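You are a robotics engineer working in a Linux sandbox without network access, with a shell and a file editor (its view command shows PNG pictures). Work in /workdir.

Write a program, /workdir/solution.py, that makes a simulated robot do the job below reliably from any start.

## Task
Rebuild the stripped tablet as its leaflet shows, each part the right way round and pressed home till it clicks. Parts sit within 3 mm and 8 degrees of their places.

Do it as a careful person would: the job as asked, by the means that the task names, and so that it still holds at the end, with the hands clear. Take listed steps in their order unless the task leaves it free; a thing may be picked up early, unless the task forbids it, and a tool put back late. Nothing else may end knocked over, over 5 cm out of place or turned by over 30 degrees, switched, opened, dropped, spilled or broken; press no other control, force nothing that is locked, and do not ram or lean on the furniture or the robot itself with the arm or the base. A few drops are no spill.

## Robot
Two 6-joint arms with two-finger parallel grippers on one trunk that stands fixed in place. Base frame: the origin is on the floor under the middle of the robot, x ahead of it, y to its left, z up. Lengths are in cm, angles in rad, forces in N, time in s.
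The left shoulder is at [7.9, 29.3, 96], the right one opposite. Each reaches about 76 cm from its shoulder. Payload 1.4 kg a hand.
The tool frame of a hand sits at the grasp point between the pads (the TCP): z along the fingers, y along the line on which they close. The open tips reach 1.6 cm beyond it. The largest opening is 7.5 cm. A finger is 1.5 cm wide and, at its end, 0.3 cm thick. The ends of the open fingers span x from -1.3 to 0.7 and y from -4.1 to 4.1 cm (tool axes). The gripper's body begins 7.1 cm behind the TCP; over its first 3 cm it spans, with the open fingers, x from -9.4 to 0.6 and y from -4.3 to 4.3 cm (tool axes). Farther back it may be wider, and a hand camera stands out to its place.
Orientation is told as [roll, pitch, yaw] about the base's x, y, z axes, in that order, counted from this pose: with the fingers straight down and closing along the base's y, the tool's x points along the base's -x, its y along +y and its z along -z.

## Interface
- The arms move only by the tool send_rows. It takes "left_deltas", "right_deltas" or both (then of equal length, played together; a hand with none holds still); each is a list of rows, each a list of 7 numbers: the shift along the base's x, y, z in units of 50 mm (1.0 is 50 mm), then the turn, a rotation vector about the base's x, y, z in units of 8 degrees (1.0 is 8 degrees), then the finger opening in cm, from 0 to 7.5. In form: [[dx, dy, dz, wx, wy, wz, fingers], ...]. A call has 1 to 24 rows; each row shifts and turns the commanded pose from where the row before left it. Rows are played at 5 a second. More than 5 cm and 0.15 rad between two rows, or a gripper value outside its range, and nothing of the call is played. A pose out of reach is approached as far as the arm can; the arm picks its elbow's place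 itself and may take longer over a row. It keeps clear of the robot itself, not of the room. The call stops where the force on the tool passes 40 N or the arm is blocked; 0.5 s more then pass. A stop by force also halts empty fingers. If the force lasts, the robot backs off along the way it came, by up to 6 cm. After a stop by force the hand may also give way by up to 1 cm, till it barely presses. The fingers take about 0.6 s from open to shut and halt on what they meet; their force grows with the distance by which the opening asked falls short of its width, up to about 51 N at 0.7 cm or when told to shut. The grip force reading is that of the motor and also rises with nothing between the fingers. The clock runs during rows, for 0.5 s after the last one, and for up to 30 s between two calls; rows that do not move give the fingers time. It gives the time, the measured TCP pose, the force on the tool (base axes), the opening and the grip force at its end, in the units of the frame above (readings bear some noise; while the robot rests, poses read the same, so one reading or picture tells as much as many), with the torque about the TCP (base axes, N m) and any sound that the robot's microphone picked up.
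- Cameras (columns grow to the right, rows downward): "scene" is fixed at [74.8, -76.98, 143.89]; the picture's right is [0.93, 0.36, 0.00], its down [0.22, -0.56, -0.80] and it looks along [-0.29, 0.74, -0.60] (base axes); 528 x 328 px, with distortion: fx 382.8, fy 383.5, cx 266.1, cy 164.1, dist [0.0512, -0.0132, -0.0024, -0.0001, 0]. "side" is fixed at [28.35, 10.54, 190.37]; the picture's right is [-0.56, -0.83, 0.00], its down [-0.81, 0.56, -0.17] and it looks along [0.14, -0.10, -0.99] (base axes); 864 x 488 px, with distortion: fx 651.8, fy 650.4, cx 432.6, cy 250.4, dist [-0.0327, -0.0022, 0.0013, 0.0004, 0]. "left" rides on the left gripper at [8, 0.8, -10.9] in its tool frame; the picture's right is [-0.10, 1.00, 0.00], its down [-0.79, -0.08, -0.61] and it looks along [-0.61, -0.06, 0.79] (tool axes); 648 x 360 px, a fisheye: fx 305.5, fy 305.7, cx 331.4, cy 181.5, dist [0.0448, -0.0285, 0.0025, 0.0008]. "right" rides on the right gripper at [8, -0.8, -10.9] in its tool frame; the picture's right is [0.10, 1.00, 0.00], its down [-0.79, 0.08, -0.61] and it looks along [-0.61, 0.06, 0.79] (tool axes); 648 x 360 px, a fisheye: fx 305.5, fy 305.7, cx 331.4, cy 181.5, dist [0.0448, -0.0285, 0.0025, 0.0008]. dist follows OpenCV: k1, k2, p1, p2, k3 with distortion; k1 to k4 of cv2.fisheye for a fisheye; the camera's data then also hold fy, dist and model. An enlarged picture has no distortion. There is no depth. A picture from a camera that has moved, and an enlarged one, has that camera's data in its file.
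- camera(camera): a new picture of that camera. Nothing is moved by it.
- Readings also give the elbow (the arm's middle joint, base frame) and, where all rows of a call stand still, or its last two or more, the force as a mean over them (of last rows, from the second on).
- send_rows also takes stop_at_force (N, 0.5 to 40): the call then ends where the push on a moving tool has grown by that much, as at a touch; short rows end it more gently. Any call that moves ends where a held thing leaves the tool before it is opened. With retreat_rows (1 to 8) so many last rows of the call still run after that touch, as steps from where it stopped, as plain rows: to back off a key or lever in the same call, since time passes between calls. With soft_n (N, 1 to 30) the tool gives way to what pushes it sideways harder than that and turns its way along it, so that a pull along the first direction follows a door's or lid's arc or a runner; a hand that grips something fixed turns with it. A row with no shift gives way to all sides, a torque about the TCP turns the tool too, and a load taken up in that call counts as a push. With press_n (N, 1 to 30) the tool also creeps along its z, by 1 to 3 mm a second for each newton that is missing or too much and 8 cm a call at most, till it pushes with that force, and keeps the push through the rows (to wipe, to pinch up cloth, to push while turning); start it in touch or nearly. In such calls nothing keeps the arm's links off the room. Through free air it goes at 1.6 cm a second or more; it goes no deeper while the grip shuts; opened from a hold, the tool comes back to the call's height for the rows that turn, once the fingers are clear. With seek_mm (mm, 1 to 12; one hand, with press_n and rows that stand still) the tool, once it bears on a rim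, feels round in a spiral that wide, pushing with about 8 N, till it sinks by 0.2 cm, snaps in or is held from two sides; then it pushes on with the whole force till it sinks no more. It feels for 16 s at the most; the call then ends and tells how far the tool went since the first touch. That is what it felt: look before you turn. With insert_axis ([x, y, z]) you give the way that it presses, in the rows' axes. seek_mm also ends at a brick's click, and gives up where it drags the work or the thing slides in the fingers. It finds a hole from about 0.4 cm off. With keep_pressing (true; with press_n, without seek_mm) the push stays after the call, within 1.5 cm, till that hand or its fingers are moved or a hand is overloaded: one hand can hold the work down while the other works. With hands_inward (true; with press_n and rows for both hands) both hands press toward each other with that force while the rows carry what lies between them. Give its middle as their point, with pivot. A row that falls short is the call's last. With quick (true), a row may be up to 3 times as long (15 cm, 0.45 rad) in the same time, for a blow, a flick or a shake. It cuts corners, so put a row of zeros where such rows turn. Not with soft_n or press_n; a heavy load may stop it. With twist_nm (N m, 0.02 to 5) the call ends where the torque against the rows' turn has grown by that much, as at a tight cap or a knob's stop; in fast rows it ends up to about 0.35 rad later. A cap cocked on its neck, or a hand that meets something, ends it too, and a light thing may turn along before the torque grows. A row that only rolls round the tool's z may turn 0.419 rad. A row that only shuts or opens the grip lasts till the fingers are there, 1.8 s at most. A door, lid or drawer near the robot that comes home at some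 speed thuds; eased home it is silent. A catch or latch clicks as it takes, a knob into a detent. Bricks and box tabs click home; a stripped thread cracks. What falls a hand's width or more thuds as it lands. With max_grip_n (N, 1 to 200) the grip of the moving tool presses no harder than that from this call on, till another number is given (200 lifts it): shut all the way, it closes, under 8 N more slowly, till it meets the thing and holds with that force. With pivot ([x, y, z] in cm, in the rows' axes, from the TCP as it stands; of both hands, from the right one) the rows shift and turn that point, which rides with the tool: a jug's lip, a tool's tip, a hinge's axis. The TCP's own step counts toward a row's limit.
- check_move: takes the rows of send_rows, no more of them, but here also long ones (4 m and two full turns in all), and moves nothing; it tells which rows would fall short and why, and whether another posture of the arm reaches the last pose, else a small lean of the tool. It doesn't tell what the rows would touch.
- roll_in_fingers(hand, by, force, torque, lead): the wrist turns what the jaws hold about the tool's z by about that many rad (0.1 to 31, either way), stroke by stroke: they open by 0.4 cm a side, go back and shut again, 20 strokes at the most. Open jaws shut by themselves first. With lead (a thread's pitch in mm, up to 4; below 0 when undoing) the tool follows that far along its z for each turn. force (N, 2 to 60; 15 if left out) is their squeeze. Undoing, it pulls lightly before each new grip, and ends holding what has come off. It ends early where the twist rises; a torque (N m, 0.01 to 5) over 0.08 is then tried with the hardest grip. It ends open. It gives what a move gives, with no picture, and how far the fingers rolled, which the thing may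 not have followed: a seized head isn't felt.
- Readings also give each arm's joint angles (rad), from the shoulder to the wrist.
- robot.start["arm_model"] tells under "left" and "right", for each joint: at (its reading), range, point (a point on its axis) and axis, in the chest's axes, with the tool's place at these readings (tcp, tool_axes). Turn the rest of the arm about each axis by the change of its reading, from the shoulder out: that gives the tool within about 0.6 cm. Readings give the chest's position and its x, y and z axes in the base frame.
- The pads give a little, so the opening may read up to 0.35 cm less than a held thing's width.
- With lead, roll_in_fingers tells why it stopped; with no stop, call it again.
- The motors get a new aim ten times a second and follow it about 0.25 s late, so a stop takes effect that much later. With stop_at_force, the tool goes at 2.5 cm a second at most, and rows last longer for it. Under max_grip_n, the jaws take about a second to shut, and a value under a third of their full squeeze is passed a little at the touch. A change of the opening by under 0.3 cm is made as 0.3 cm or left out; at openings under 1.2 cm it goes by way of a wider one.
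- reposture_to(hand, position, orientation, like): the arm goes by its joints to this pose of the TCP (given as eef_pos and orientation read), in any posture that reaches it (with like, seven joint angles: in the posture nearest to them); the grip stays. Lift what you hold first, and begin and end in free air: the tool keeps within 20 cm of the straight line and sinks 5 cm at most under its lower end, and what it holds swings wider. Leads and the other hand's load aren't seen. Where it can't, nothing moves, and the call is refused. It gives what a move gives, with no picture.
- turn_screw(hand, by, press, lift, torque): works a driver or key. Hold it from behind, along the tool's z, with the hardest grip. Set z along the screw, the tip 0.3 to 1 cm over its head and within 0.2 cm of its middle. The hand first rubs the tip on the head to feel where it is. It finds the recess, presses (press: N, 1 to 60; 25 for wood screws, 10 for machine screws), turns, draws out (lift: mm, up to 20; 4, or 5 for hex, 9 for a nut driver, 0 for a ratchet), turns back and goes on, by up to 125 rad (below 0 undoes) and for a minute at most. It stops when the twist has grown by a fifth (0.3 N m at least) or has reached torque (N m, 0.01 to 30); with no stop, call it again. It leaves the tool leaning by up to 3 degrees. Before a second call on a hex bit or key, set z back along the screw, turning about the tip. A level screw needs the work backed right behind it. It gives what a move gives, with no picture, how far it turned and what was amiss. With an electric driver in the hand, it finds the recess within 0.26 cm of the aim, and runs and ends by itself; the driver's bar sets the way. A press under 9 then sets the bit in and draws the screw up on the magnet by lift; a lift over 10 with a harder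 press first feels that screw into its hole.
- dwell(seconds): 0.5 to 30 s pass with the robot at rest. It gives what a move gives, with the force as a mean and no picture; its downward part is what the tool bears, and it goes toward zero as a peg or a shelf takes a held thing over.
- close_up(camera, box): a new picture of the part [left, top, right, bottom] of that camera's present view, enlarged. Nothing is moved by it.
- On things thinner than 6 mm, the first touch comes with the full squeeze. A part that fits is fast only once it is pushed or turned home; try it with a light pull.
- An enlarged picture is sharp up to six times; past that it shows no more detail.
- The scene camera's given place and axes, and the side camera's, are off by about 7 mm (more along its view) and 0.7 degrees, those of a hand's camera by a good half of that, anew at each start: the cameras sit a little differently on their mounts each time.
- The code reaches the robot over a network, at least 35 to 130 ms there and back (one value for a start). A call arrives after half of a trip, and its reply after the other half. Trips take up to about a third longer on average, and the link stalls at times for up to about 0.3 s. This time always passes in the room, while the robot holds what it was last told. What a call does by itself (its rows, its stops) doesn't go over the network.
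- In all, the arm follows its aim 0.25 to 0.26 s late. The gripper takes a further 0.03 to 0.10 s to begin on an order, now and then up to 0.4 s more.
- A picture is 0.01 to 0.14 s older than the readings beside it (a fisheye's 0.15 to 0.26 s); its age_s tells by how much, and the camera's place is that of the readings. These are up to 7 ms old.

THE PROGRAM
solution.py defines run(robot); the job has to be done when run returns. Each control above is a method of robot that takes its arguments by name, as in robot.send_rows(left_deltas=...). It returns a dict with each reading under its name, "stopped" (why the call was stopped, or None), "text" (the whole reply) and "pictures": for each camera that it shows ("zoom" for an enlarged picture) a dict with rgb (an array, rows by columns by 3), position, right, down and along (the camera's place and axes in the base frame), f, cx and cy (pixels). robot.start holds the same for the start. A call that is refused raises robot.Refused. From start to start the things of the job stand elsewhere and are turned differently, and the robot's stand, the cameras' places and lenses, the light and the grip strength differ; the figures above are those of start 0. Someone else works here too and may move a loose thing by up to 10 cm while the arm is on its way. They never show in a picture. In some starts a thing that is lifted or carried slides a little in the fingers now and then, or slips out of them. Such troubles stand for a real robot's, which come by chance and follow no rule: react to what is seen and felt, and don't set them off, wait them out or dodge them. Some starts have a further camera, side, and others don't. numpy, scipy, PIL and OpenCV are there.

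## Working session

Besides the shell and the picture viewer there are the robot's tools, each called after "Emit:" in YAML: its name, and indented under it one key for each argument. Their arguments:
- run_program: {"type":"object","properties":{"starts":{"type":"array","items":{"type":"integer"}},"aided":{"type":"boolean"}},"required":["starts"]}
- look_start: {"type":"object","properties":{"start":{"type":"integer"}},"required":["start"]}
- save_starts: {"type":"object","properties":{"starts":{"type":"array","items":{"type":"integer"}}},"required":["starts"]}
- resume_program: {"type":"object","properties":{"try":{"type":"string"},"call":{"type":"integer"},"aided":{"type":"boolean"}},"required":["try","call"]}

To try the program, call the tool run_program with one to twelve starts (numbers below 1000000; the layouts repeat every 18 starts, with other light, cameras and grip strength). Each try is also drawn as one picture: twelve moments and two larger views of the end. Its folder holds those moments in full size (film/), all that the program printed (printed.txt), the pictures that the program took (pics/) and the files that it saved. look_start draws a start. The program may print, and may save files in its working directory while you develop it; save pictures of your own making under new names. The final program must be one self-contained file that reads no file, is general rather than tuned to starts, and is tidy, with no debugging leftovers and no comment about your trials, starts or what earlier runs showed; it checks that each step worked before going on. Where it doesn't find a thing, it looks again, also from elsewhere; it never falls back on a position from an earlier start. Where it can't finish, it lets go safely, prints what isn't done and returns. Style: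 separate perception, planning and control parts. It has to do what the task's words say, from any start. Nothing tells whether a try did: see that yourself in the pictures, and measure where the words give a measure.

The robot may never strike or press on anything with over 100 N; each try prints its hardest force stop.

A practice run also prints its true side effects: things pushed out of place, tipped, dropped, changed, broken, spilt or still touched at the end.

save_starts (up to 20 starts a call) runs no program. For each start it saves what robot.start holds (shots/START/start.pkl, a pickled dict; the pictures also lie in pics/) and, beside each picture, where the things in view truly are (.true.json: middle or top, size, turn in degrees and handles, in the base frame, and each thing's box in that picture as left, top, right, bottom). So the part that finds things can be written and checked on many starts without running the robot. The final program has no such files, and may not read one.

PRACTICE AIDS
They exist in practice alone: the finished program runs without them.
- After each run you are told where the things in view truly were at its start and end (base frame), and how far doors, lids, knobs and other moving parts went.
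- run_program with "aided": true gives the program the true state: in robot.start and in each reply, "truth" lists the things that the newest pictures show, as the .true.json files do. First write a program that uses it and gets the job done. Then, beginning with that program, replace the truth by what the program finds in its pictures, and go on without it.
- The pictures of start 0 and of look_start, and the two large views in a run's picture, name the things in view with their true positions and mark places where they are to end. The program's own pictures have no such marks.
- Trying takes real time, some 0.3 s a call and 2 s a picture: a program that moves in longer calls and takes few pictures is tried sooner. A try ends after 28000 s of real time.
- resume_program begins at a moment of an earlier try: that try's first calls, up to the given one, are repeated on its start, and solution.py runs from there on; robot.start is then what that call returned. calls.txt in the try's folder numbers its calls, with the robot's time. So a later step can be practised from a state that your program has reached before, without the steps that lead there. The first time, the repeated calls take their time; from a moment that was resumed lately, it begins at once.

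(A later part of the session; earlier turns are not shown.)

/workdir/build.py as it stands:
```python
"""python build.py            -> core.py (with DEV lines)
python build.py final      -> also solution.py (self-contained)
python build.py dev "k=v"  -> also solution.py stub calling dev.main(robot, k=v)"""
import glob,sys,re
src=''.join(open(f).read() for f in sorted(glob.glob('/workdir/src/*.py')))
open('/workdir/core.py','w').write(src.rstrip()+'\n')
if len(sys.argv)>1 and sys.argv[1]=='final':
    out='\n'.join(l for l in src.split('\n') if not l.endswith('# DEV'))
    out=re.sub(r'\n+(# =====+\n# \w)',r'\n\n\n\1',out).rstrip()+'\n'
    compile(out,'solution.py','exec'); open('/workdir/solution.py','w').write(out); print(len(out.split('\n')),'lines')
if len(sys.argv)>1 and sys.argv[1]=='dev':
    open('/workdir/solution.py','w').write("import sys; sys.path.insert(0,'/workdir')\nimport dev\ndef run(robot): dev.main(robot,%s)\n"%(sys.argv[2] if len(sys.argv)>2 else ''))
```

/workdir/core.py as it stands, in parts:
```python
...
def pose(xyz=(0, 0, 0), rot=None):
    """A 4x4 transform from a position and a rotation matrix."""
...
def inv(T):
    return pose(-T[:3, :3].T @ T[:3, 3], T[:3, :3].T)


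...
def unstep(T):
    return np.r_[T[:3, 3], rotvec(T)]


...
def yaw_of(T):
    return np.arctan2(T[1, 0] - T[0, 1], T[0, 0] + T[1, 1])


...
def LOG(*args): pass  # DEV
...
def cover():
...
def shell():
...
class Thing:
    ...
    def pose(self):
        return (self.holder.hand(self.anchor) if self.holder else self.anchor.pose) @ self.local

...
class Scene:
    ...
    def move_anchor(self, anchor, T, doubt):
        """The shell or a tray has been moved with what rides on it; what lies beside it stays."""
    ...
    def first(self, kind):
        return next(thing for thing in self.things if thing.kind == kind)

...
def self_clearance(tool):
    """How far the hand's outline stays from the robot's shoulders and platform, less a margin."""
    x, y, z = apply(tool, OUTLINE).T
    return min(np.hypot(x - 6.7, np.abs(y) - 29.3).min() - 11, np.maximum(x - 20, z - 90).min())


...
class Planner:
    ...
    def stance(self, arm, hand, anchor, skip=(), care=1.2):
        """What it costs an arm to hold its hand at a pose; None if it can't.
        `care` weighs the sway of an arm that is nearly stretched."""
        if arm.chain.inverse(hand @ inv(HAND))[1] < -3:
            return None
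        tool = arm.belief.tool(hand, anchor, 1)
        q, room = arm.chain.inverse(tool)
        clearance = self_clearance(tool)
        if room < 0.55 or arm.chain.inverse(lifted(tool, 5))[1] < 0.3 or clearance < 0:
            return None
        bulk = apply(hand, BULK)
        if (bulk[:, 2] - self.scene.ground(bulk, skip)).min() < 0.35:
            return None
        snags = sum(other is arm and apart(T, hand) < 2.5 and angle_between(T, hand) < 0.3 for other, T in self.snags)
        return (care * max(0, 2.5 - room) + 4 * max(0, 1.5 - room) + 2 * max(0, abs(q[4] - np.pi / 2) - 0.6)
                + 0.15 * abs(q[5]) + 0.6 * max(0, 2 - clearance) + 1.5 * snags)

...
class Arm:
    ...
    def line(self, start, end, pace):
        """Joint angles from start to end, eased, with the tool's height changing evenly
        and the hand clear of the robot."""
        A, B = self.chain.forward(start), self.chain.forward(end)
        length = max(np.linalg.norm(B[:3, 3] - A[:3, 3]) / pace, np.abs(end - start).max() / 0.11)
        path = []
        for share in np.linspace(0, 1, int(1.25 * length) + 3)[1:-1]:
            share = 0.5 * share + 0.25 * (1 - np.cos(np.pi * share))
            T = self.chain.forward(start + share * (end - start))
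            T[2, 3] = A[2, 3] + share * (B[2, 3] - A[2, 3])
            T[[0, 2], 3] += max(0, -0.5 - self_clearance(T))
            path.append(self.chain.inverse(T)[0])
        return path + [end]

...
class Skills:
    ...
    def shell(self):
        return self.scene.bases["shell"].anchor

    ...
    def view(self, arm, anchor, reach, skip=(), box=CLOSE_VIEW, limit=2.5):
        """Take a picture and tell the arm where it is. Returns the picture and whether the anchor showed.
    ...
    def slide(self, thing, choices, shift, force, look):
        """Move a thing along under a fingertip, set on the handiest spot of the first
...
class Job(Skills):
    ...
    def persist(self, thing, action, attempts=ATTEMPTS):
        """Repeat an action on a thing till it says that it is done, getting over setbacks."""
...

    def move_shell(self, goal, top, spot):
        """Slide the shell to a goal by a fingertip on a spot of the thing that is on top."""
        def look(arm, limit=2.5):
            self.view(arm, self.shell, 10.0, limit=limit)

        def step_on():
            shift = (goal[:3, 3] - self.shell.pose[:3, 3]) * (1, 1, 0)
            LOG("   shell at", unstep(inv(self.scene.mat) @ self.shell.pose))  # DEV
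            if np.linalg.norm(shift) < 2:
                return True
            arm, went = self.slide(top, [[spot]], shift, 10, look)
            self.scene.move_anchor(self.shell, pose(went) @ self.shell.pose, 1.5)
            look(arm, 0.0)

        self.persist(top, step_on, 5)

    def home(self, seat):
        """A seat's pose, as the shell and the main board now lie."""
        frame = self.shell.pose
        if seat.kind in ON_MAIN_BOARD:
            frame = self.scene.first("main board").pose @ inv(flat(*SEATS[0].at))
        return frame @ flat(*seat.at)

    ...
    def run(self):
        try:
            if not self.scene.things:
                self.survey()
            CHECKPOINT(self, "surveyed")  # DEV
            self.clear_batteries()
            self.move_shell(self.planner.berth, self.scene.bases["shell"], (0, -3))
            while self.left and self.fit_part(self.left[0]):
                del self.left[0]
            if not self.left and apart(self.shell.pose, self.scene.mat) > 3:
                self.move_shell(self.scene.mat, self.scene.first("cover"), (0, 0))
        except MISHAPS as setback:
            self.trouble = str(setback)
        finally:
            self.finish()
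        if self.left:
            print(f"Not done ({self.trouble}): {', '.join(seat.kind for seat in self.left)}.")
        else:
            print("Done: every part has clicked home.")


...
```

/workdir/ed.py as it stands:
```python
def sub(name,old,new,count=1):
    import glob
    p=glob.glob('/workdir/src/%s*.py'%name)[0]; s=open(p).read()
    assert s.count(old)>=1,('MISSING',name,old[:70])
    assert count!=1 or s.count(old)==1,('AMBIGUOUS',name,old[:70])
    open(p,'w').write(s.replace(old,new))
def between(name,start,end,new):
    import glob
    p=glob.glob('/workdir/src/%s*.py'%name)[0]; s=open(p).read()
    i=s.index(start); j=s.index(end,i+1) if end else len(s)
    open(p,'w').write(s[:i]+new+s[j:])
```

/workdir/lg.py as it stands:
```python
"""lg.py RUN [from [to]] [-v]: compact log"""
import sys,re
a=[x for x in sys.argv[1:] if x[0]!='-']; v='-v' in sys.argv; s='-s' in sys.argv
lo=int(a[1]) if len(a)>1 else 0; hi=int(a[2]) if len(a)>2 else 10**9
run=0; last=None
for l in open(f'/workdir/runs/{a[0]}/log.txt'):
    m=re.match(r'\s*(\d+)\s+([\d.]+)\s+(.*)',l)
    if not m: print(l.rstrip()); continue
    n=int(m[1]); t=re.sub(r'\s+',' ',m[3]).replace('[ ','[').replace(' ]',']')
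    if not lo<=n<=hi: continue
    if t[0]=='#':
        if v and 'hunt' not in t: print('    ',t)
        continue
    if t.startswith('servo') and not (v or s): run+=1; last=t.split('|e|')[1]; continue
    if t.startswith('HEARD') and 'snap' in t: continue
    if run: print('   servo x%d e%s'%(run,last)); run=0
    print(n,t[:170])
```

```bash
cd /workdir && grep -c "robot's body" runs/03[2-8]*/printed.txt | grep -v ":0"; ls runs/038_start118; grep -l "robot's body" runs/03[2-8]*/*.txt | head -30
```

```text
runs/038_start109/printed.txt:1
arm.pkl
calls.txt
ck
core_used.txt
film
film.png
log.txt
pics
printed.txt
solution.py
tr
runs/038_start109/log.txt
runs/038_start109/printed.txt
```

```bash
cd /workdir && cat > e38e.py <<'E'
from ed import *
sub('35','np.maximum(x - 20, z - 90).min()','np.maximum(x - 19, z - 89.5).min()')
sub('35','0.6 * max(0, 2 - clearance)','0.5 * max(0, 2.5 - clearance)')
sub('40','max(0, -0.5 - self_clearance(T))','max(0, -self_clearance(T))')
E
python e38e.py && python build.py && python t65.py && timeout 500 python t66.py 2>&1 | sed 's/np.float64//g' | cut -c1-200; python build.py dev "resume=('038_start109',1045)"
```

```text
[38.667  8.375 74.55 ] [38.667  8.375 74.55 ] (0, 1) (44, 19) [5.6  8.4  0.64]
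(22.5, -2, 178) 0 [] haul 0.9 [3. 0. 0.] 2.2s
    poke 9 3.3 right [23.622 -5.337 74.74 ] [ 0.  0. -1.] 3.8s
(22.5, -2, 90) 21 [('2.7', 'r', array([-0.17,  0.  , -0.98])), ('3.3', 'r', array([-0.34,  0.  , -0.94]))] haul 2.2 [3. 0. 0.] 1.8s
    poke 9 2.8 right [25.12  -3.883 74.74 ] [ 0.  0. -1.] 3.6s
(21, -2, 90) 19 [('3.6', 'r', array([-0.34,  0.  , -0.94])), ('3.8', 'r', array([-0.34,  0.  , -0.94]))] haul 2.6 [4.5 0.  0. ] 2.7s
    poke 9 3.3 right [23.634 -3.894 74.74 ] [ 0.  0. -1.] 5.4s
(22, 25, 130) 8 [('3.0', 'l', array([-0.13, -0.11, -0.98])), ('3.7', 'l', array([-0.26, -0.22, -0.94]))] haul 1.7 [5.638 2.052 0.   ] 2.6s
    poke 9 3.2 left [25.044 26.168 74.74 ] [ 0.  0. -1.] 4.5s
(24, 29, 0) 85 [('1.1', 'l', array([ 0.  ,  0.17, -0.98])), ('1.1', 'l', array([-0.  , -0.17, -0.98]))] haul 0.9 [ 2.298 -1.928  0.   ] 4.6s
    poke 9 2.8 left [25.304 31.468 74.74 ] [ 0.  0. -1.] 5.7s
(22, -29, 90) 9 [('3.0', 'r', array([-0.17,  0.  , -0.98])), ('3.5', 'r', array([-0.34,  0.  , -0.94]))] haul inf None 0.1s
(27, 0, 0) 83 [('0.9', 'l', array([-0.  , -0.17, -0.98])), ('0.9', 'r', array([ 0.  ,  0.17, -0.98]))] haul 0.8 [-0.521  2.954  0.   ] 1.1s
    poke 9 2.8 right [25.223 -3.286 74.74 ] [ 0.  0. -1.] 1.5s
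038_start109/ck/536.pkl selfie camera (('l', (1.1), True, (3.5), (19.4)), ('l', (3.2), [0.0, 0.0, -1.0])) -> (('l', (0.8), True, (1.3), (17.4)), ('l', (3.2), [0.0, 0.0, -1.0]))
038_start109/ck/673.pkl headphone socket (('l', (2.8), True, (2.3), (14.3)), ('r', (3.2), [0.0, 0.0, -1.0])) -> (('l', (2.9), True, (2.3), (14.3)), ('r', (3.2), [0.0, 0.0, -1.0]))
038_start109/ck/846.pkl antenna (('l', (0.5), True, (2.0), (18.1)), ('r', (3.4), [0.0, 0.0, -1.0])) -> (('l', (0.7), True, (2.0), (18.1)), ('r', (3.4), [0.0, 0.0, -1.0]))
038_start109/ck/1045.pkl battery (('l', (0.9), True, (1.9), (7.7)), ('l', (3.1), [0.0, 0.0, -1.0])) -> (('l', (1.2), True, (1.9), (7.7)), ('l', (3.1), [0.0, 0.0, -1.0]))
038_start118/ck/162.pkl large can (('l', (0.6), True, (1.8), (21.3)), ('l', (3.2), [0.0, 0.0, -1.0])) -> (('l', (1.0), True, (1.8), (21.3)), ('l', (3.2), [0.0, 0.0, -1.0]))
038_start118/ck/555.pkl selfie camera (None, ('l', (3.1), [0.0, 0.0, -1.0])) -> (('l', (1.8), True, (1.2), (20.9)), ('l', (3.1), [0.0, 0.0, -1.0]))
038_start118/ck/608.pkl rear camera (('l', (0.5), True, (0.2), (21.3)), ('l', (3.0), [0.0, 0.0, -1.0])) -> (('l', (1.6), True, (0.2), (21.3)), ('l', (3.0), [0.0, 0.0, -1.0]))
038_start118/ck/703.pkl headphone socket (('l', (0.5), True, (0.2), (15.7)), ('r', (3.1), [0.0, 0.0, -1.0])) -> (('l', (1.6), True, (0.2), (15.7)), ('r', (3.1), [0.0, 0.0, -1.0]))
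038_start118/ck/808.pkl antenna (('l', (0.4), True, (0.4), (19.4)), ('r', (3.3), [0.0, 0.0, -1.0])) -> (('l', (1.4), True, (0.4), (19.4)), ('r', (3.3), [0.0, 0.0, -1.0]))
038_start117/ck/213.pkl large can (('r', (0.6), True, (1.7), (14.5)), ('l', (3.3), [0.0, 0.0, -1.0])) -> (('l', (0.6), True, (7.1), (21.3)), ('l', (3.3), [0.0, 0.0, -1.0]))
038_start117/ck/651.pkl headphone socket (('l', (0.2), False, (2.0), (13.3)), ('r', (3.0), [0.0, 0.0, -1.0])) -> (('l', (1.4), True, (0.2), (10.2)), ('r', (3.0), [0.0, 0.0, -1.0]))
038_start117/ck/740.pkl antenna (('l', (1.1), True, (1.3), (15.1)), ('r', (3.3), [0.0, 0.0, -1.0])) -> (('l', (1.7), True, (1.3), (15.1)), ('r', (3.3), [0.0, 0.0, -1.0]))
038_start117/ck/812.pkl antenna (('l', (1.3), False, (2.2), (15.0)), ('r', (3.2), [0.0, 0.0, -1.0])) -> (('l', (1.1), False, (0.9), (11.1)), ('r', (3.2), [0.0, 0.0, -1.0]))
213
```

Emit:
resume_program:
  try: "038_start109"
  call: 1045
  aided: true

```text
start 109: the program ran to its end; ended at 1490 s after 147 calls; force stops 0; side effects: none; picture: runs/040_start109/film.png
truly, at the start (base frame, cm): tablet main board middle [35.1, -15.2, 75.6], turned -90.0 degrees; tablet socket board middle [35.1, -25.0, 75.7], turned -90.0 degrees; large shield can middle [28.6, -11.7, 75.5], turned -90.0 degrees; small shield can middle [28.6, -16.9, 75.5], turned -90.0 degrees; copper heat sink middle [28.6, -23.6, 75.5], turned -90.0 degrees; tablet ribbon middle [45.5, -29.6, 75.6], turned -90.0 degrees; rear camera middle [27.3, 49.4, 75.8], turned -94.0 degrees; selfie camera middle [27.0, 45.2, 75.7], turned -94.0 degrees; modem middle [28.6, -30.5, 75.6], turned -90.0 degrees; headphone socket middle [26.7, 40.8, 75.7], turned -94.0 degrees; vibration motor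 middle [35.1, -30.8, 75.6], turned -90.0 degrees; antenna middle [26.3, 35.7, 75.7], turned -94.0 degrees; antenna middle [32.1, 36.8, 75.7], turned -94.0 degrees; tablet speaker middle [32.9, 47.2, 75.8], turned -94.0 degrees; tablet speaker middle [32.5, 42.2, 75.8], turned -94.0 degrees; tablet battery middle [28.5, 7.6, 74.9], turned -143.0 degrees
truly, at the end (base frame, cm): tablet main board middle [44.4, 7.8, 74.7], turned -90.0 degrees; tablet socket board middle [32.4, 7.9, 74.8], turned -90.0 degrees; large shield can middle [45.0, 9.2, 75.0], turned -90.0 degrees; small shield can middle [45.0, 6.0, 75.0], turned -90.0 degrees; copper heat sink middle [45.0, 7.8, 75.3], turned -90.0 degrees; tablet ribbon middle [37.9, 7.8, 75.0], turned -90.0 degrees; rear camera middle [44.7, 17.0, 74.9], turned -91.0 degrees; selfie camera middle [45.3, 14.2, 74.8], turned -91.0 degrees; modem middle [40.5, 17.2, 74.8], turned -90.0 degrees; headphone socket middle [39.2, -2.8, 74.9], turned -91.0 degrees; antenna middle [42.6, -1.8, 74.8], turned -90.0 degrees; antenna middle [45.6, 0.4, 74.8], turned -90.0 degrees; tablet speaker middle [34.0, -1.4, 74.9], turned -91.0 degrees; tablet speaker middle [34.1, 17.0, 74.9], turned -90.0 degrees; tablet battery middle [37.8, 3.8, 74.9], turned -91.0 degrees; tablet battery middle [37.9, 11.8, 74.9], turned -90.0 degrees
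Done: every part has clicked home.
calls 1192 pics 39 clock 1490 real 1199 cpu 24
```

```bash
cd /workdir && python lg.py 040_start109 -s | head -60; python lg.py 038_start110 -s | tail -60
```

```text
1045 CHECKPOINT 1045 surveyed pics 0 real 984s cpu 1s
1045 == clear battery [26.127 4.493 74.2]
1045 shell at [0. 0. 0. 0. 0. 0.]
1045 CHECKPOINT 1045 == fit battery pics 0 real 984s cpu 1s
1045 route left cost 0.4 + 0.8 pitch 10 at [-0. -0.4 0.24] w 5.6 open 6.1 7.5 final tilt 0.00
1048 SETBACK the battery has moved
1048 haul 1.1 against inf [3. 0. 0.]
1048 slide battery right spot [-1.5 2.9 0.64] shift [3. 0. 0.] pitch 0
1056 servo [0.775 -0.137 0.023 -0.019 0.001] z -0.17 |e| 2.3
1058 servo [0.08 -0.079 -0.002 -0.004 0.002] z -0.28 |e| 0.3
1062 went [3.22 0.163 -0.061] hand turned [0.002 -0.007 0.] lag [-0.016 0.038 -0.014 -0.046 0.04 -0.024]
1066 dragged to [25.138 -1.879 74.2] yaw 179 tilt 0
1066 route left cost 1.1 + 0.8 pitch 10 at [-0. -0.4 0.24] w 5.6 open 6.1 7.5 final tilt 0.00
1075 servo [0.486 0.172 -0.027 -0.013 -0.] z 0.10 |e| 2.8
1077 servo [0.16 0.024 -0.015 -0.007 0.] z 0.05 |e| 1.0
1080 servo [0.011 -0.032 -0.007 -0.004 0.] z 0.40 |e| 0.2
1083 servo [0.146 0.049 -0.014 -0.009 0.001] z 0.12 |e| 0.6
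1085 closed w 5.54 tips at [-0.006 -0.528 0.25]
1093 servo [0.485 -0.248 -0.01 -0.015 -0.001] z -0.10 |e| 11.0
1095 servo [0.098 -0.006 -0.002 0.001 -0.003] z -0.14 |e| 2.0
1097 servo [0.079 -0.036 -0.004 0.002 -0.] z -0.14 |e| 1.8
1099 servo [0.046 -0.022 -0.003 0.004 -0.] z -0.15 |e| 1.0
1102 landed [-0.002 -0.006 0.068 0.005 0.001 -0.001] gap 0.04 drop 0.00
1106 lies [0.024 0.021 0. 0. 0. -0.001]
1111 servo [0.593 -0.138 -0.018 -0.019 0.001] z 0.22 |e| 2.0
1113 servo [0.047 -0.088 -0.004 -0.004 -0.003] z 0.12 |e| 0.3
1117 pushed 12 lag 3.9 tip [-0.085 -0.014 0.424]
1118 pushed 18 lag 5.4 tip [-0.085 0.021 0.322]
1122 DONE battery [0.003 0.025 0. 0. 0. -0.] TRUE tablet battery [37.8, 3.8, 74.9] yaw -91.0 tilt 0 z [74.6, 75.2]
1122 CHECKPOINT 1122 == fit cover pics 21 real 1097s cpu 16s
1122 route left cost 0.0 + 0.1 pitch 10 at [-0. -0.4 1.9] w 2.4 open 3.4 4.359999999999999 final tilt 0.00
1127 servo [0.809 -0.005 0.004 -0.046 0.002] z 0.37 |e| 4.1
1130 servo [0.809 -0.012 0.003 -0.045 0.002] z 0.01 |e| 4.1
1132 servo [0.056 0.094 -0.001 -0.014 0.002] z 0.00 |e| 0.6
1135 servo [-0.112 0.12 -0. -0.007 0.002] z 0.43 |e| 0.6
1138 servo [-0.022 0.106 -0.001 -0.012 0.003] z 0.21 |e| 0.4
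1140 closed w 2.34 tips at [-0.011 -0.377 2.]
1150 watch [-0.145 -0.175 5.367 -0.005 0.008 0.005] 
1152 watch [-0.105 -0.117 1.028 -0.008 0.009 0.005] 
1152 servo [0.487 -0.358 -0.021 -0.026 -0.005] z -0.11 |e| 8.5
1154 watch [0.096 0.255 0.973 0.006 0.001 -0.001] 
1154 servo [0.078 -0.132 -0.012 -0.011 0.] z -0.18 |e| 2.4
1156 watch [0.191 0.265 0.975 0.006 -0.003 -0.001] 
1156 servo [0.063 -0.036 -0.008 -0.01 0.001] z -0.19 |e| 1.4
1158 watch [0.2 0.277 0.975 0.006 -0.003 -0.001] 
1158 servo [0.051 -0.026 -0.008 -0.01 0.] z -0.19 |e| 1.2
1161 watch [-0.03 -0.011 0.3 -0.006 0.007 -0.001] 
1161 landed [-0.03 -0.012 0.059 -0.007 0.007 -0.001] gap -0.08 drop 0.00
1165 watch [-0.031 0.001 0.227 0.002 0.002 -0.001] 
1165 lies [-0.031 0.001 -0.013 0.002 0.002 -0.001]
1172 servo [0.52 -0.112 -0.02 -0.018 -0.002] z 0.08 |e| 1.8
1174 servo [0.083 -0.004 -0.007 -0.008 -0.002] z 0.01 |e| 0.3
1178 pushed 12 lag 3.7 tip [0.01 -0.014 3.]
1179 pushed 18 lag 5.1 tip [0.01 -0.021 2.991]
1180 pushed 24 lag 6.6 tip [-0.003 -0.037 2.996]
1181 pushed 30 lag 8.0 tip [-0.009 -0.017 2.904]
1188 watch [-0.017 0.016 0.135 0.002 0.003 -0.001] 
1188 DONE cover [-0.017 0.016 0.005 0.002 0.003 -0.001] 
1772 dragged to [66.904 26.594 73.953] yaw -92 tilt 0
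1772 route left cost 2.9 + 0.1 pitch 28 at [-0. -2.249 1.9] w 2.4 open 3.4 4.359999999999999 final tilt 0.00
1781 servo [0.634 -0.009 -0.001 -0.034 -0.] z -0.27 |e| 3.2
1783 servo [-0.039 0.017 0.001 -0.002 -0.002] z -0.32 |e| 0.2
1786 servo [0.191 0.009 0.001 -0.008 -0.002] z 0.24 |e| 1.0
1789 servo [0.134 0.002 0.001 -0.006 -0.] z 0.28 |e| 0.4
1792 servo [0.206 -0.008 0.001 -0.013 0.] z -0.25 |e| 0.7
1797 servo [-0.543 0.025 0.002 0.016 -0.002] z 0.96 |e| 1.7
1800 servo [-0.189 0.002 0.002 -0.002 -0.001] z -0.08 |e| 0.6
1802 closed w 2.37 tips at [-0.008 -2.058 1.736]
1812 watch [-0.193 -0.478 5.522 -0.023 0.012 -0.003] 
1814 watch [-0.097 -0.267 0.483 -0.01 0.007 -0.001] 
1814 servo [0.338 -0.168 -0.01 -0.015 0.001] z -0.68 |e| 5.2
1818 JUMP [-0.349 -0.314 0.141 -0.007 0.016 -0.007] doubt 0.11
1820 JUMP [-0.347 -0.313 0.139 -0.007 0.015 -0.007] doubt 0.11
1821 watch [0.018 0.045 0.895 -0.003 -0.002 0.009] 
1821 servo [0.165 -0.173 -0.006 -0.014 -0.009] z -0.26 |e| 3.8
1824 watch [0.088 0.056 1.192 -0.001 -0.004 0.001] 
1824 servo [0.244 -0.173 -0.007 -0.016 -0.002] z 0.03 |e| 4.2
1826 watch [0.159 0.099 1.246 0.001 -0.006 -0.001] 
1826 servo [0.219 -0.115 -0.007 -0.014 0.] z 0.09 |e| 3.5
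1828 watch [0.231 0.189 1.282 0.005 -0.008 -0.002] 
1828 servo [0.143 -0.051 -0.005 -0.011 0.001] z 0.13 |e| 2.2
1830 watch [0.204 0.215 1.302 0.006 -0.007 -0.001] 
1830 servo [0.124 -0.083 -0.007 -0.01 0.] z 0.15 |e| 2.2
1832 watch [0.211 0.223 1.308 0.007 -0.007 -0.001] 
1832 servo [0.118 -0.077 -0.007 -0.009 0.001] z 0.16 |e| 2.1
1834 watch [0.23 0.259 1.314 0.008 -0.008 -0.002] 
1834 servo [0.085 -0.058 -0.006 -0.008 0.001] z 0.17 |e| 1.6
1836 watch [0.33 0.352 1.33 0.012 -0.012 -0.] 
1836 servo [0.001 0.036 -0.002 -0.005 -0.001] z 0.19 |e| 0.6
1839 JUMP [-0.309 -0.298 0.039 -0.006 0.013 -0.009] doubt 0.11
1841 JUMP [-0.309 -0.3 0.042 -0.006 0.013 -0.009] doubt 0.11
1842 watch [-0.058 0.084 0.166 -0.005 0. 0.01] 
1842 landed [-0.058 0.084 -0.073 -0.004 0.001 0.01] gap -0.12 drop 0.00
1845 watch [0.232 0.339 1.318 0.01 -0.012 0.003] 
1845 servo [0.006 -0.063 -0.002 -0.006 -0.004] z 0.17 |e| 1.4
1847 watch [0.267 0.3 1.334 0.009 -0.011 -0.002] 
1847 servo [0.05 -0.028 -0.002 -0.008 0.] z 0.19 |e| 0.9
1850 JUMP [-0.284 -0.273 0.032 -0.005 0.012 -0.008] doubt 0.11
1852 JUMP [-0.293 -0.257 0.034 -0.006 0.011 -0.009] doubt 0.11
1853 watch [-0.08 0.066 0.209 -0.007 0.002 0.008] 
1853 landed [-0.08 0.066 -0.03 -0.007 0.002 0.008] gap -0.11 drop 0.00
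1857 watch [-0.095 0.067 0.106 -0.008 -0.001 0.009] 
1857 lies [-0.095 0.067 -0.134 -0.008 -0.001 0.009]
1864 servo [0.269 -0.181 -0.013 -0.023 -0.002] z -0.07 |e| 1.1
1868 pushed 12 lag 7.2 tip [-0.312 -0.039 3.113]
1869 pushed 18 lag 10.1 tip [-0.318 -0.047 3.101]
1870 pushed 24 lag 12.8 tip [-0.313 -0.091 2.981]
1877 watch [-0.108 0.12 -0.041 -0.01 -0.002 0.012] 
1877 DONE cover [-0.108 0.12 -0.171 -0.01 -0.002 0.012] 
1877 shell at [-0.346 -8.425 0. 0. 0. 0.019]
1877 slide cover left spot [0. 0. 3.11] shift [8.429 -0.24 0.] pitch 20
1884 servo [-0.041 0.669 -0.016 -0.01 0.003] z 0.15 |e| 1.9
1886 servo [-0.134 0.101 -0.002 0.009 0.001] z 0.42 |e| 0.5
1890 went [7.873 -1.202 -0.316] hand turned [-0.02 0.015 -0.021] lag [-0.035 0.085 -0.007 0.009 0.009 -0.021]
1891 went [8.179 -1.025 -0.295] hand turned [-0.018 0.012 -0.022] lag [-0.04 0.072 0.01 0.005 0.035 -0.013]
1892 went [8.536 -0.548 -0.278] hand turned [-0.013 0.004 -0.012] lag [-0.038 0.061 0.021 0.009 0.052 -0.005]
1897 SETBACK the shell or a tray has moved
1897 shell at [1.36 -1.429 0. 0. 0. 0.438]
```

View /workdir/runs/038_start110/film.png

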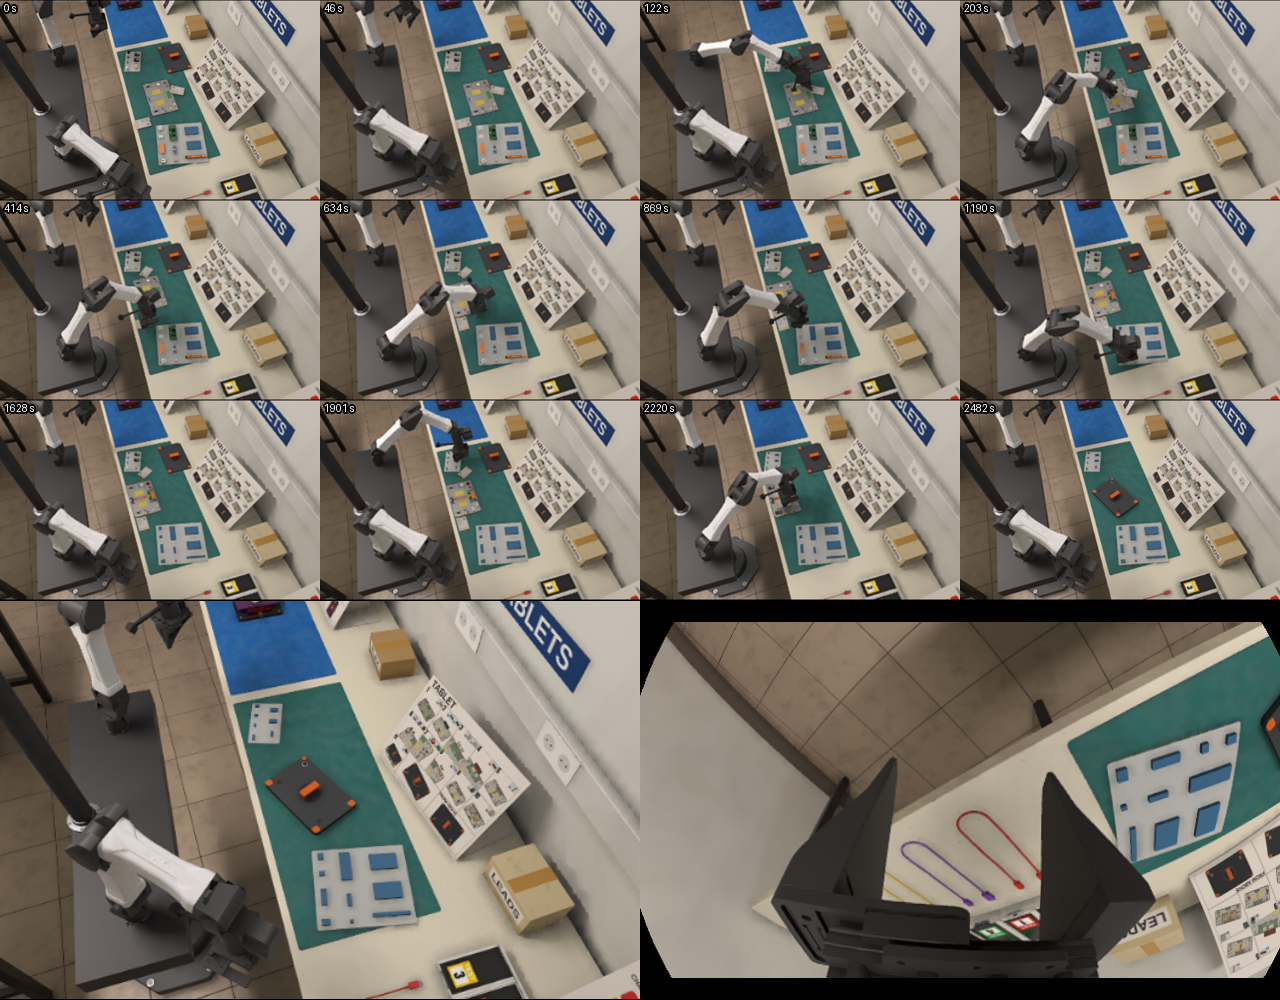

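```bash
cd /workdir && grep -h "shell at" runs/03[4-8]*/log.txt | awk '{print}' | grep -v "\[0. 0. 0. 0. 0. 0.\]" | head -5; for r in runs/03[2-8]*; do a=$(grep -h "shell at" $r/log.txt 2>/dev/null| tail -1); n=$(grep -c "slide cover.*spot \[0. *0. *3" $r/log.txt 2>/dev/null); [ "$n" != "0" ] && echo $r $n $a; done
```

```text
 151  273.0    shell at [-0.448 -1.727  0.     0.     0.     0.043]
 168  300.0    shell at [-0.327 -3.213  0.     0.     0.     0.038]
1417 1786.1    shell at [-0.327 -3.213  0.     0.     0.     0.038]
1434 1814.2    shell at [-0.268 -1.084  0.     0.     0.     0.039]
 158  281.4    shell at [-0.828 -8.603  0.     0.     0.    -0.007]
runs/032_start57 1 1270 1533.4 shell at [ 0.086 -0.674 0. 0. 0. 0.106]
runs/032_start58 1 1304 1587.9 shell at [ 0.246 -0.451 0. 0. 0. -0. ]
runs/032_start60 1 1079 1346.9 shell at [ 0.033 -0.94 0. 0. 0. -0.001]
runs/032_start65 1 1348 1651.3 shell at [ 0.454 -0.642 0. 0. 0. -0.004]
runs/032_start67 1 1508 1819.4 shell at [ 0.632 -1.029 0. 0. 0. -0.012]
runs/032_start71 1 1351 1714.4 shell at [-0.399 -0.85 0. 0. 0. -0.022]
runs/033_start46
runs/034_start57 1 1434 1814.2 shell at [-0.268 -1.084 0. 0. 0. 0.039]
runs/034_start67 1 1401 1768.8 shell at [ 0.868 -0.827 0. 0. 0. -0.01 ]
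runs/034_start72 1 1333 1695.2 shell at [-0.111 -0.982 0. 0. 0. 0.012]
runs/034_start74 1 1519 1912.5 shell at [-0.755 -1.42 0. 0. 0. 0.063]
runs/035_start76 1 1262 1688.6 shell at [ 0.143 -1.375 0. 0. 0. -0.018]
runs/035_start78 3 1159 1459.6 shell at [-0.084 -0.783 0. 0. 0. 0.008]
runs/035_start83 2 1676 2181.6 shell at [ 0.089 -1.699 0. 0. 0. -0.023]
runs/035_start89 1 1331 1709.3 shell at [-0.42 -1.305 0. 0. 0. 0.007]
runs/035_start90 1 1430 1848.6 shell at [ 0.042 -0.698 0. 0. 0. 0.022]
runs/035_start92 1 1439 1827.2 shell at [ 0.014 -0.063 0. 0. 0. 0.339]
runs/036_start101 1 1355 1805.3 shell at [ 0.819 -1.281 0. 0. 0. -0.034]
runs/036_start103 1 1422 1843.5 shell at [ 1.023 -0.139 0. 0. 0. 0.048]
runs/036_start107 2 1437 1887.2 shell at [-0.254 -0.38 0. 0. 0. 0.001]
runs/036_start83 1 1417 1792.4 shell at [ 1.061 -0.41 0. 0. 0. 0.158]
runs/036_start85 1 1519 1820.8 shell at [ 0.552 -0.958 0. 0. 0. -0.036]
runs/036_start87 2 1356 1689.2 shell at [ 0.102 -0.152 0. 0. 0. 0.051]
runs/036_start94 1 1519 1788.1 shell at [-0.037 -0.83 0. 0. 0. -0.003]
runs/036_start96 1 1268 1633.8 shell at [-0.328 -1.787 0. 0. 0. 0.076]
runs/038_start108 1 1446 1770.3 shell at [-0.078 -0.576 0. 0. 0. 0.003]
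runs/038_start110 1 1897 2472.0 shell at [ 1.36 -1.429 0. 0. 0. 0.438]
runs/038_start112 1 1547 1956.1 shell at [ 0.148 -0.537 0. 0. 0. 0.023]
runs/038_start114 1 1207 1542.0 shell at [-0.035 -1.016 0. 0. 0. 0.002]
runs/038_start119 1 1508 1820.2 shell at [ 0.231 -1.128 0. 0. 0. -0.078]
```

```bash
cd /workdir && cat > e39.py <<'E'
from ed import *
between('60','    def move_shell(','    def home(','''    def move_shell(self, goal, top, y):
        """Slide the shell to a goal in short strokes, by a fingertip on the thing that is on top:
        at y on its middle line or, if the shell slews, towards the end that lags."""
        def look(arm, limit=2.5):
            self.view(arm, self.shell, 10.0, limit=limit)

        def step_on():
            shift = (goal[:3, 3] - self.shell.pose[:3, 3]) * (1, 1, 0)
            distance, slew = np.linalg.norm(shift), yaw_of(inv(goal) @ self.shell.pose)
            LOG("   shell at", unstep(inv(self.scene.mat) @ self.shell.pose))  # DEV
            if distance < min(4.0, 2 + 6 * abs(slew)):
                return True
            x = -6.0 * np.sign(slew * shift @ goal[:3, 1]) * (abs(slew) > 0.12)
            arm, went = self.slide(top, [[(x, y)], [(0, y)]], shift * min(1, 5 / distance), 10, look)
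            self.scene.move_anchor(self.shell, pose(went) @ self.shell.pose, 1.5)
            look(arm, 0.0)

        self.persist(top, step_on, 7)

''')
sub('60','self.scene.bases["shell"], (0, -3))','self.scene.bases["shell"], -3)')
sub('60','self.scene.first("cover"), (0, 0))','self.scene.first("cover"), 0)')
E
python e39.py; python lg.py 038_start110 -s | grep CHECKPOINT | tail -2;  python lg.py 038_start110 -s | grep -c JUMP; cat hk_95.py; sed -n 1,60p build.py; grep -n "resume" dev.py
```

```text
1686 CHECKPOINT 1686 == fit battery pics 526 real 4235s cpu 289s
1752 CHECKPOINT 1752 == fit cover pics 543 real 4348s cpu 298s
16
for a in job.arms:
    a.read(robot.start); a.command=a.tool; a.aim=a.q
job.arms[1].parked=False; job.arms[1].opening=0.
t=job.scene.first('small can'); t.rest(job.shell,levelled(job.home(job.left[0]),MAT_TOP),False); t.lost=True
job.ear.forget(); job.run()
"""python build.py            -> core.py (with DEV lines)
python build.py final      -> also solution.py (self-contained)
python build.py dev "k=v"  -> also solution.py stub calling dev.main(robot, k=v)"""
import glob,sys,re
src=''.join(open(f).read() for f in sorted(glob.glob('/workdir/src/*.py')))
open('/workdir/core.py','w').write(src.rstrip()+'\n')
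if len(sys.argv)>1 and sys.argv[1]=='final':
    out='\n'.join(l for l in src.split('\n') if not l.endswith('# DEV'))
    out=re.sub(r'\n+(# =====+\n# \w)',r'\n\n\n\1',out).rstrip()+'\n'
    compile(out,'solution.py','exec'); open('/workdir/solution.py','w').write(out); print(len(out.split('\n')),'lines')
if len(sys.argv)>1 and sys.argv[1]=='dev':
    open('/workdir/solution.py','w').write("import sys; sys.path.insert(0,'/workdir')\nimport dev\ndef run(robot): dev.main(robot,%s)\n"%(sys.argv[2] if len(sys.argv)>2 else ''))
50:def main(robot,only=None,resume=None,noside=False,hook=None):
51:    """only: indexes of SEATS to do; resume: (run, call)"""
55:    only,resume,noside,hook=(v.get(num) if isinstance(v,dict) else v for v in (only,resume,noside,hook))
58:        if resume:
59:            job,robot.n,N[0]=U(open('/workdir/runs/%s/ck/%d.pkl'%resume,'rb')).load()
```

```bash
cd /workdir && python lg.py 038_start110 -s | grep -v "servo\|pushed\|landed\|closed\|lies" | cut -c1-170 | head -150
```

```text
30 mount left [-0.047 0.294 0.06]
42 mount right [-0.208 -0.305 -0.204]
46 oddity 0.082 [64.813 3.432 74.95]
46 found battery 0.92 [69.278 1.774 74.598] yaw 62 tilt 4
49 oddity 0.000 [50.1 12.297 74.95]
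49 found battery 0.89 [44.341 -14.471 74.175] yaw -89 tilt 0
49 CHECKPOINT 49 surveyed pics 27 real 342s cpu 54s
49 == clear battery [69.278 1.774 74.598]
49 haul 24.3 against inf [-3.447 -2.893 0.]
49 slide battery left spot [-1.5 2.9 0.64] shift [-3.447 -2.893 0.] pitch 40
74 went [-3.465 -3.309 -0.193] hand turned [-0.01 -0.003 -0.001] lag [0.026 0.008 0.061 0.101 -0.004 -0.008]
79 dragged to [66.248 -1.324 74.736] yaw 62 tilt 1
79 haul 4.7 against inf [-9.193 7.713 0.]
79 slide battery right spot [-1.5 2.9 0.64] shift [-9.193 7.713 0.] pitch 28
112 went [-9.889 6.696 -1.104] hand turned [-0.041 0.034 -0.015] lag [0.032 0.001 0.045 0.045 -0.023 -0.004]
113 went [-10.204 7.116 -1.051] hand turned [-0.034 0.032 -0.005] lag [0.027 -0.002 0.029 0.018 -0.039 -0.008]
114 went [-11.203 8.36 -1.] hand turned [-0.007 0.052 0.027] lag [0.006 -0.006 0.014 -0.01 -0.018 -0.011]
119 JUMP [-2.751 0.623 0.417 -0.01 -0.008 0.001] doubt 0.34
121 JUMP [-2.753 0.63 0.412 -0.01 -0.008 0.001] doubt 0.34
122 SETBACK the battery is not where it was
126 oddity 0.457 [63.947 -3.179 74.95]
131 oddity 0.217 [63.244 -2.988 74.95]
134 oddity 0.240 [65.294 0.988 74.95]
137 oddity 0.179 [61.712 -0.457 74.95]
140 oddity 0.000 [50.1 12.297 74.95]
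143 oddity 0.221 [63.893 -2.88 74.95]
148 oddity 0.434 [64.098 -3.277 74.95]
148 found battery 0.92 [66.547 -1. 74.702] yaw 63 tilt 5
148 haul 3.8 against inf [-10.342 8.678 0.]
148 slide battery right spot [-1.5 2.9 0.64] shift [-10.342 8.678 0.] pitch 34
159 went [-10.675 7.866 -0.766] hand turned [-0.023 0.018 -0.011] lag [0.034 0.005 0.034 0.066 -0.065 0.026]
160 went [-11.067 8.207 -0.742] hand turned [-0.021 0.019 -0.005] lag [0.029 0.003 0.019 0.053 -0.071 0.017]
161 went [-11.161 8.386 -0.731] hand turned [-0.019 0.02 -0.001] lag [0.021 -0. 0.007 0.039 -0.074 0.01]
166 JUMP [4.011 -1.339 1.026 0.002 0.011 0.005] doubt 0.29
168 JUMP [4.011 -1.343 1.025 0.002 0.011 0.005] doubt 0.29
169 SETBACK the shell or a tray has moved
169 route left cost 3.7 + 6.2 pitch 28 at [-0. -3.041 0.24] w 5.6 open 6.6 7.5 [-24.051 3.462 -0.35 -0. -0. -1.581] tilt 0.00
175 SETBACK the battery has moved
175 haul 2.7 against 7.1 [-6.894 5.785 0.]
175 route left cost 7.1 + 0.2 pitch 38 at [0. 3.28 0.24] w 5.6 open 6.6 7.5 [-18.08 0.403 -0.35 -0. -0. -2.366] tilt 0.00
211 WAY 0.04 battery
211 == clear battery [44.341 -14.471 74.175]
211 route right cost 0.0 + 0.2 pitch 10 at [-0. -0.4 0.24] w 5.6 open 6.6 7.5 [19.819 -9.971 -0.35 0. 0. 1.561] tilt 0.00
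245 shell at [-2.916 -3.225 0. 0. 0. 0.01]
245 slide shell left spot [0. -3. 0.02] shift [-5.738 -2.989 0.] pitch 20
258 went [-5.598 -2.485 0.001] hand turned [0.006 -0.007 0.007] lag [0.039 0.042 0.049 0.086 -0.062 0.038]
262 SETBACK the shell or a tray has moved
262 shell at [-1.109 -6.941 0. 0. 0. 0.015]
262 slide shell left spot [0. -3. 0.02] shift [-2.044 -1.135 0.] pitch 10
271 went [-2.164 -0.929 -0.045] hand turned [0.006 0.003 -0.002] lag [0.034 0.03 0.046 0.021 -0.084 0.043]
276 SETBACK the shell or a tray has moved
276 shell at [-0.346 -8.425 0. 0. 0. 0.019]
276 CHECKPOINT 276 == fit main board pics 82 real 1029s cpu 139s
276 route right cost 4.0 + 1.2 pitch 20 at [2.75 0. 0.205] w 4.0 open 5.0 6.0 final tilt 0.00
310 JUMP [0.576 -0.356 0.226 0.006 -0.002 -0.027] doubt 0.12
312 JUMP [0.575 -0.382 0.225 0.008 -0.002 -0.026] doubt 0.12
419 route left cost 3.9 + 1.8 pitch 28 at [-3.759 0. -0.12] w 4.0 open 5.0 6.0 final tilt 0.00
433 JUMP [0.023 0.348 0.036 0.004 -0. 0.006] doubt 0.09
435 JUMP [0.031 0.351 0.038 0.004 -0. 0.006] doubt 0.09
451 SETBACK out of reach
451 route left cost 0.0 + 5.2 pitch 27 at [-3.921 -0. -0.069] w 4.0 open 5.0 None final tilt 0.05
454 JUMP [1.38 -1.67 0.866 0.043 0.025 -0.024] doubt 0.13
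475 JUMP [0.222 -0.32 0.183 0.008 0.003 -0.002] doubt 0.09
500 SLID [0.077 -0.011 0.273 0.042 -0.08 -0.001]
555 DONE main board [0.013 -0.008 0. 0. 0. -0.003] TRUE tablet main board [53.8, 0.1, 74.7] yaw -89.0 tilt 0 z [74.6, 74.9]
555 CHECKPOINT 555 == fit socket board pics 176 real 1893s cpu 172s
555 route right cost 0.9 + 0.1 pitch 20 at [-0. -0.25 -0.12] w 4.4 open 5.4 6.4 final tilt 0.00
602 DONE socket board [-0.018 -0. 0. 0. 0. 0.001] TRUE tablet socket board [41.8, -0.1, 74.8] yaw -89.0 tilt 0 z [74.6, 75.1]
602 CHECKPOINT 602 == fit large can pics 190 real 2024s cpu 178s
602 route right cost 4.2 + 0.1 pitch 34 at [-0. -0.091 -0.12] w 2.6 open 3.6 4.58 final tilt 0.00
651 DONE large can [0.001 0.01 0. 0. 0. -0.006] TRUE large shield can [54.4, 1.5, 75.0] yaw -89.0 tilt 0 z [74.8, 75.1]
651 CHECKPOINT 651 == fit small can pics 204 real 2160s cpu 182s
651 route right cost 1.5 + 0.1 pitch 28 at [-0. -0.159 -0.12] w 1.8 open 2.8 3.7800000000000002 final tilt 0.00
712 DONE small can [0.005 0.016 0. 0. 0. 0.002] TRUE small shield can [54.4, -1.7, 75.0] yaw -89.0 tilt 0 z [74.8, 75.1]
712 CHECKPOINT 712 == fit heat sink pics 222 real 2330s cpu 186s
712 route right cost 2.0 + 1.4 pitch 28 at [-0. -0.159 -0.12] w 5.6 open 6.6 7.5 final tilt 0.00
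764 DONE heat sink [-0.011 0.017 0. 0. 0. -0.002] TRUE copper heat sink [54.4, 0.1, 75.3] yaw -89.0 tilt 0 z [75.1, 75.4]
764 CHECKPOINT 764 == fit ribbon pics 237 real 2483s cpu 189s
764 route right cost 3.0 + 0.1 pitch 28 at [-0. -4.509 0.] w 1.4 open 2.4 3.4 final tilt 0.00
783 SLID [0.065 -0.283 -0.007 -0.037 0. -0.009]
806 route right cost 0.5 + 0.1 pitch 20 at [-0. -0.25 0.] w 1.4 open 2.4 3.4 final tilt 0.00
837 route right cost 0.5 + 0.1 pitch 20 at [-0. -0.25 0.] w 1.4 open 2.4 3.4 final tilt 0.00
867 DONE ribbon [0.009 -0.081 0. 0. 0. 0.005] TRUE tablet ribbon [47.4, 0.0, 75.0] yaw -89.0 tilt 0 z [74.8, 75.2]
867 CHECKPOINT 867 == fit modem pics 274 real 2746s cpu 199s
867 route right cost 0.4 + 0.0 pitch 20 at [-0. -0.25 -0.06] w 2.2 open 3.2 4.2 [-4. -1.2 0.02 0. 0. 0.785] tilt 0.00
911 route left cost 0.0 + 0.2 pitch 10 at [-0.4 0. -0.06] w 3.0 open 4.0 5.0 final tilt 0.00
963 DONE modem [0.003 0.01 0. 0. 0. 0.006] TRUE modem [49.8, 9.4, 74.8] yaw -89.0 tilt 0 z [74.6, 75.0]
963 CHECKPOINT 963 == fit selfie camera pics 304 real 2982s cpu 208s
963 route left cost 0.4 + 0.5 pitch 20 at [-0. -0.25 0.14] w 1.1 open 2.1 3.1 final tilt 0.00
1022 DONE selfie camera [0.005 0.002 0. 0. 0. -0.011] TRUE selfie camera [54.6, 6.5, 74.8] yaw -90.0 tilt 0 z [74.6, 75.1]
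1022 CHECKPOINT 1022 == fit rear camera pics 322 real 3116s cpu 213s
1022 route left cost 0.5 + 0.1 pitch 20 at [-0. -0.25 0.25] w 1.4 open 2.4 3.4 final tilt 0.00
1052 SLID [0.008 -0.213 0.05 0.031 -0.011 -0.009]
1059 route left cost 0.5 + 0.1 pitch 20 at [-0. -0.25 0.25] w 1.4 open 2.4 3.4 final tilt 0.00
1118 DONE rear camera [-0.001 0. 0. 0. 0. -0.001] TRUE rear camera [54.0, 9.3, 74.9] yaw -90.0 tilt 0 z [74.6, 75.3]
1118 CHECKPOINT 1118 == fit motor pics 353 real 3314s cpu 222s
1118 route right cost 0.4 + 0.1 pitch 20 at [-0. -0.25 0.] w 1.3 open 2.3 3.2752608480661682 final tilt 0.00
1171 DONE motor [-0.012 0.012 0. 0. 0. 0.004] TRUE vibration motor [47.6, -8.4, 74.8] yaw -89.0 tilt 0 z [74.6, 75.1]
1171 CHECKPOINT 1171 == fit headphone socket pics 370 real 3396s cpu 224s
1171 route left cost 0.4 + 0.0 pitch 20 at [-0. -0.25 0.17] w 1.6 open 2.6 3.6 [4. -1.2 0.02 0. 0. -0.785] tilt 0.00
1202 route right cost 0.0 + 0.2 pitch 10 at [0.4 -0. 0.17] w 1.0 open 2.0 3.0 final tilt 0.00
1253 DONE headphone socket [0.011 0.01 0. 0. 0. 0.012] TRUE headphone socket [48.9, -10.6, 74.9] yaw -89.0 tilt 0 z [74.6, 75.2]
1253 CHECKPOINT 1253 == fit antenna pics 395 real 3537s cpu 233s
1253 route left cost 0.3 + 0.0 pitch 10 at [-0.4 0. 0.15] w 1.0 open 2.0 3.0 [-4. -1.2 0.02 0. 0. 0.785] tilt 0.00
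1288 route right cost 2.0 + 0.1 pitch 28 at [-0. -0.159 0.15] w 2.8 open 3.8 4.8 final tilt 0.00
1312 SLID [0.001 -0.075 -0.151 -0.073 0.006 -0.005]
1357 DONE antenna [0.017 -0.014 0. 0. 0. -0.012] TRUE antenna [55.3, -7.2, 74.8] yaw -90.0 tilt 0 z [74.6, 75.1]
1357 CHECKPOINT 1357 == fit antenna pics 426 real 3704s cpu 244s
1357 route left cost 0.2 + 0.2 pitch 10 at [0.4 -0. 0.15] w 1.0 open 2.0 3.0 [-4. -1.2 0.02 0. 0. -0.785] tilt 0.00
1392 route right cost 0.4 + 0.2 pitch 20 at [0.25 -0. 0.15] w 1.0 open 2.0 3.0 final tilt 0.00
1463 DONE antenna [0.012 -0.008 0. 0. 0. -0.005] TRUE antenna [52.3, -9.5, 74.8] yaw -89.0 tilt 0 z [74.6, 75.1]
1463 CHECKPOINT 1463 == fit speaker pics 460 real 3871s cpu 257s
1463 route left cost 0.0 + 0.1 pitch 10 at [-0. -0.4 0.25] w 2.0 open 3.0 4.0 final tilt 0.00
1512 DONE speaker [0.013 0.003 0. 0. 0. -0.001] TRUE tablet speaker [43.4, 9.2, 74.9] yaw -89.0 tilt 0 z [74.6, 75.3]
1512 CHECKPOINT 1512 == fit speaker pics 474 real 3947s cpu 262s
1512 route left cost 1.6 + 0.1 pitch 28 at [-0. -0.159 0.25] w 2.0 open 3.0 4.0 final tilt 0.00
1582 DONE speaker [-0.01 0.004 0. 0. 0. 0.002] TRUE tablet speaker [43.7, -9.2, 74.9] yaw -89.0 tilt 0 z [74.6, 75.3]
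1582 CHECKPOINT 1582 == fit battery pics 495 real 4058s cpu 271s
1582 route left cost 0.6 + 0.2 pitch 20 at [0. 0.25 0.24] w 5.6 open 6.6 7.5 [-17. 4. -0.35 0. 0. 1.571] tilt 0.00
1630 route left cost 0.9 + 0.8 pitch 10 at [-0. -0.4 0.24] w 5.6 open 6.1 7.5 final tilt 0.00
1686 DONE battery [0.005 0.021 0. 0. 0. -0.007] 
1686 CHECKPOINT 1686 == fit battery pics 526 real 4235s cpu 289s
1686 route right cost 0.2 + 0.8 pitch 10 at [-0. -0.4 0.24] w 5.6 open 6.1 7.5 final tilt 0.00
1692 SETBACK the battery has moved
1692 route right cost 0.2 + 0.8 pitch 10 at [-0. -0.4 0.24] w 5.6 open 6.1 7.5 final tilt 0.00
1752 DONE battery [-0.002 0.013 0. 0. 0. -0.] TRUE tablet battery [47.4, -4.0, 74.9] yaw -89.0 tilt 0 z [74.6, 75.2]
1752 CHECKPOINT 1752 == fit cover pics 543 real 4348s cpu 298s
1752 haul 4.6 against inf [-10.5 0. 0.]
1752 slide cover left spot [0. -6.7 0.88] shift [-10.5 0. 0.] pitch 34
1759 WAY 0.00 cover
1761 WAY 0.00 cover
1765 went [-11.233 0.24 -0.271] hand turned [0.002 0.016 0.014] lag [0.008 0.025 0.036 0.115 -0.016 0.035]
1766 went [-11.265 0.21 -0.308] hand turned [0.003 0.019 0.014] lag [0.007 0.032 0.018 0.106 -0.024 0.023]
1767 went [-11.263 0.197 -0.272] hand turned [0.004 0.024 0.013] lag [0.007 0.038 0.008 0.086 -0.031 0.011]
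1772 WAY 0.00 cover
1772 dragged to [66.904 26.594 73.953] yaw -92 tilt 0
1772 route left cost 2.9 + 0.1 pitch 28 at [-0. -2.249 1.9] w 2.4 open 3.4 4.359999999999999 final tilt 0.00
1812 watch [-0.193 -0.478 5.522 -0.023 0.012 -0.003] 
1814 watch [-0.097 -0.267 0.483 -0.01 0.007 -0.001] 
1818 JUMP [-0.349 -0.314 0.141 -0.007 0.016 -0.007] doubt 0.11
1820 JUMP [-0.347 -0.313 0.139 -0.007 0.015 -0.007] doubt 0.11
1821 watch [0.018 0.045 0.895 -0.003 -0.002 0.009] 
1824 watch [0.088 0.056 1.192 -0.001 -0.004 0.001] 
1826 watch [0.159 0.099 1.246 0.001 -0.006 -0.001] 
1828 watch [0.231 0.189 1.282 0.005 -0.008 -0.002] 
1830 watch [0.204 0.215 1.302 0.006 -0.007 -0.001] 
1832 watch [0.211 0.223 1.308 0.007 -0.007 -0.001] 
1834 watch [0.23 0.259 1.314 0.008 -0.008 -0.002] 
1836 watch [0.33 0.352 1.33 0.012 -0.012 -0.] 
1839 JUMP [-0.309 -0.298 0.039 -0.006 0.013 -0.009] doubt 0.11
```

```bash
cd /workdir && python build.py dev "noside={121:True,126:True,130:True}" && df -h /workdir | tail -1
```

```text
/dev/vda        252G   29G   53G  36% /
```

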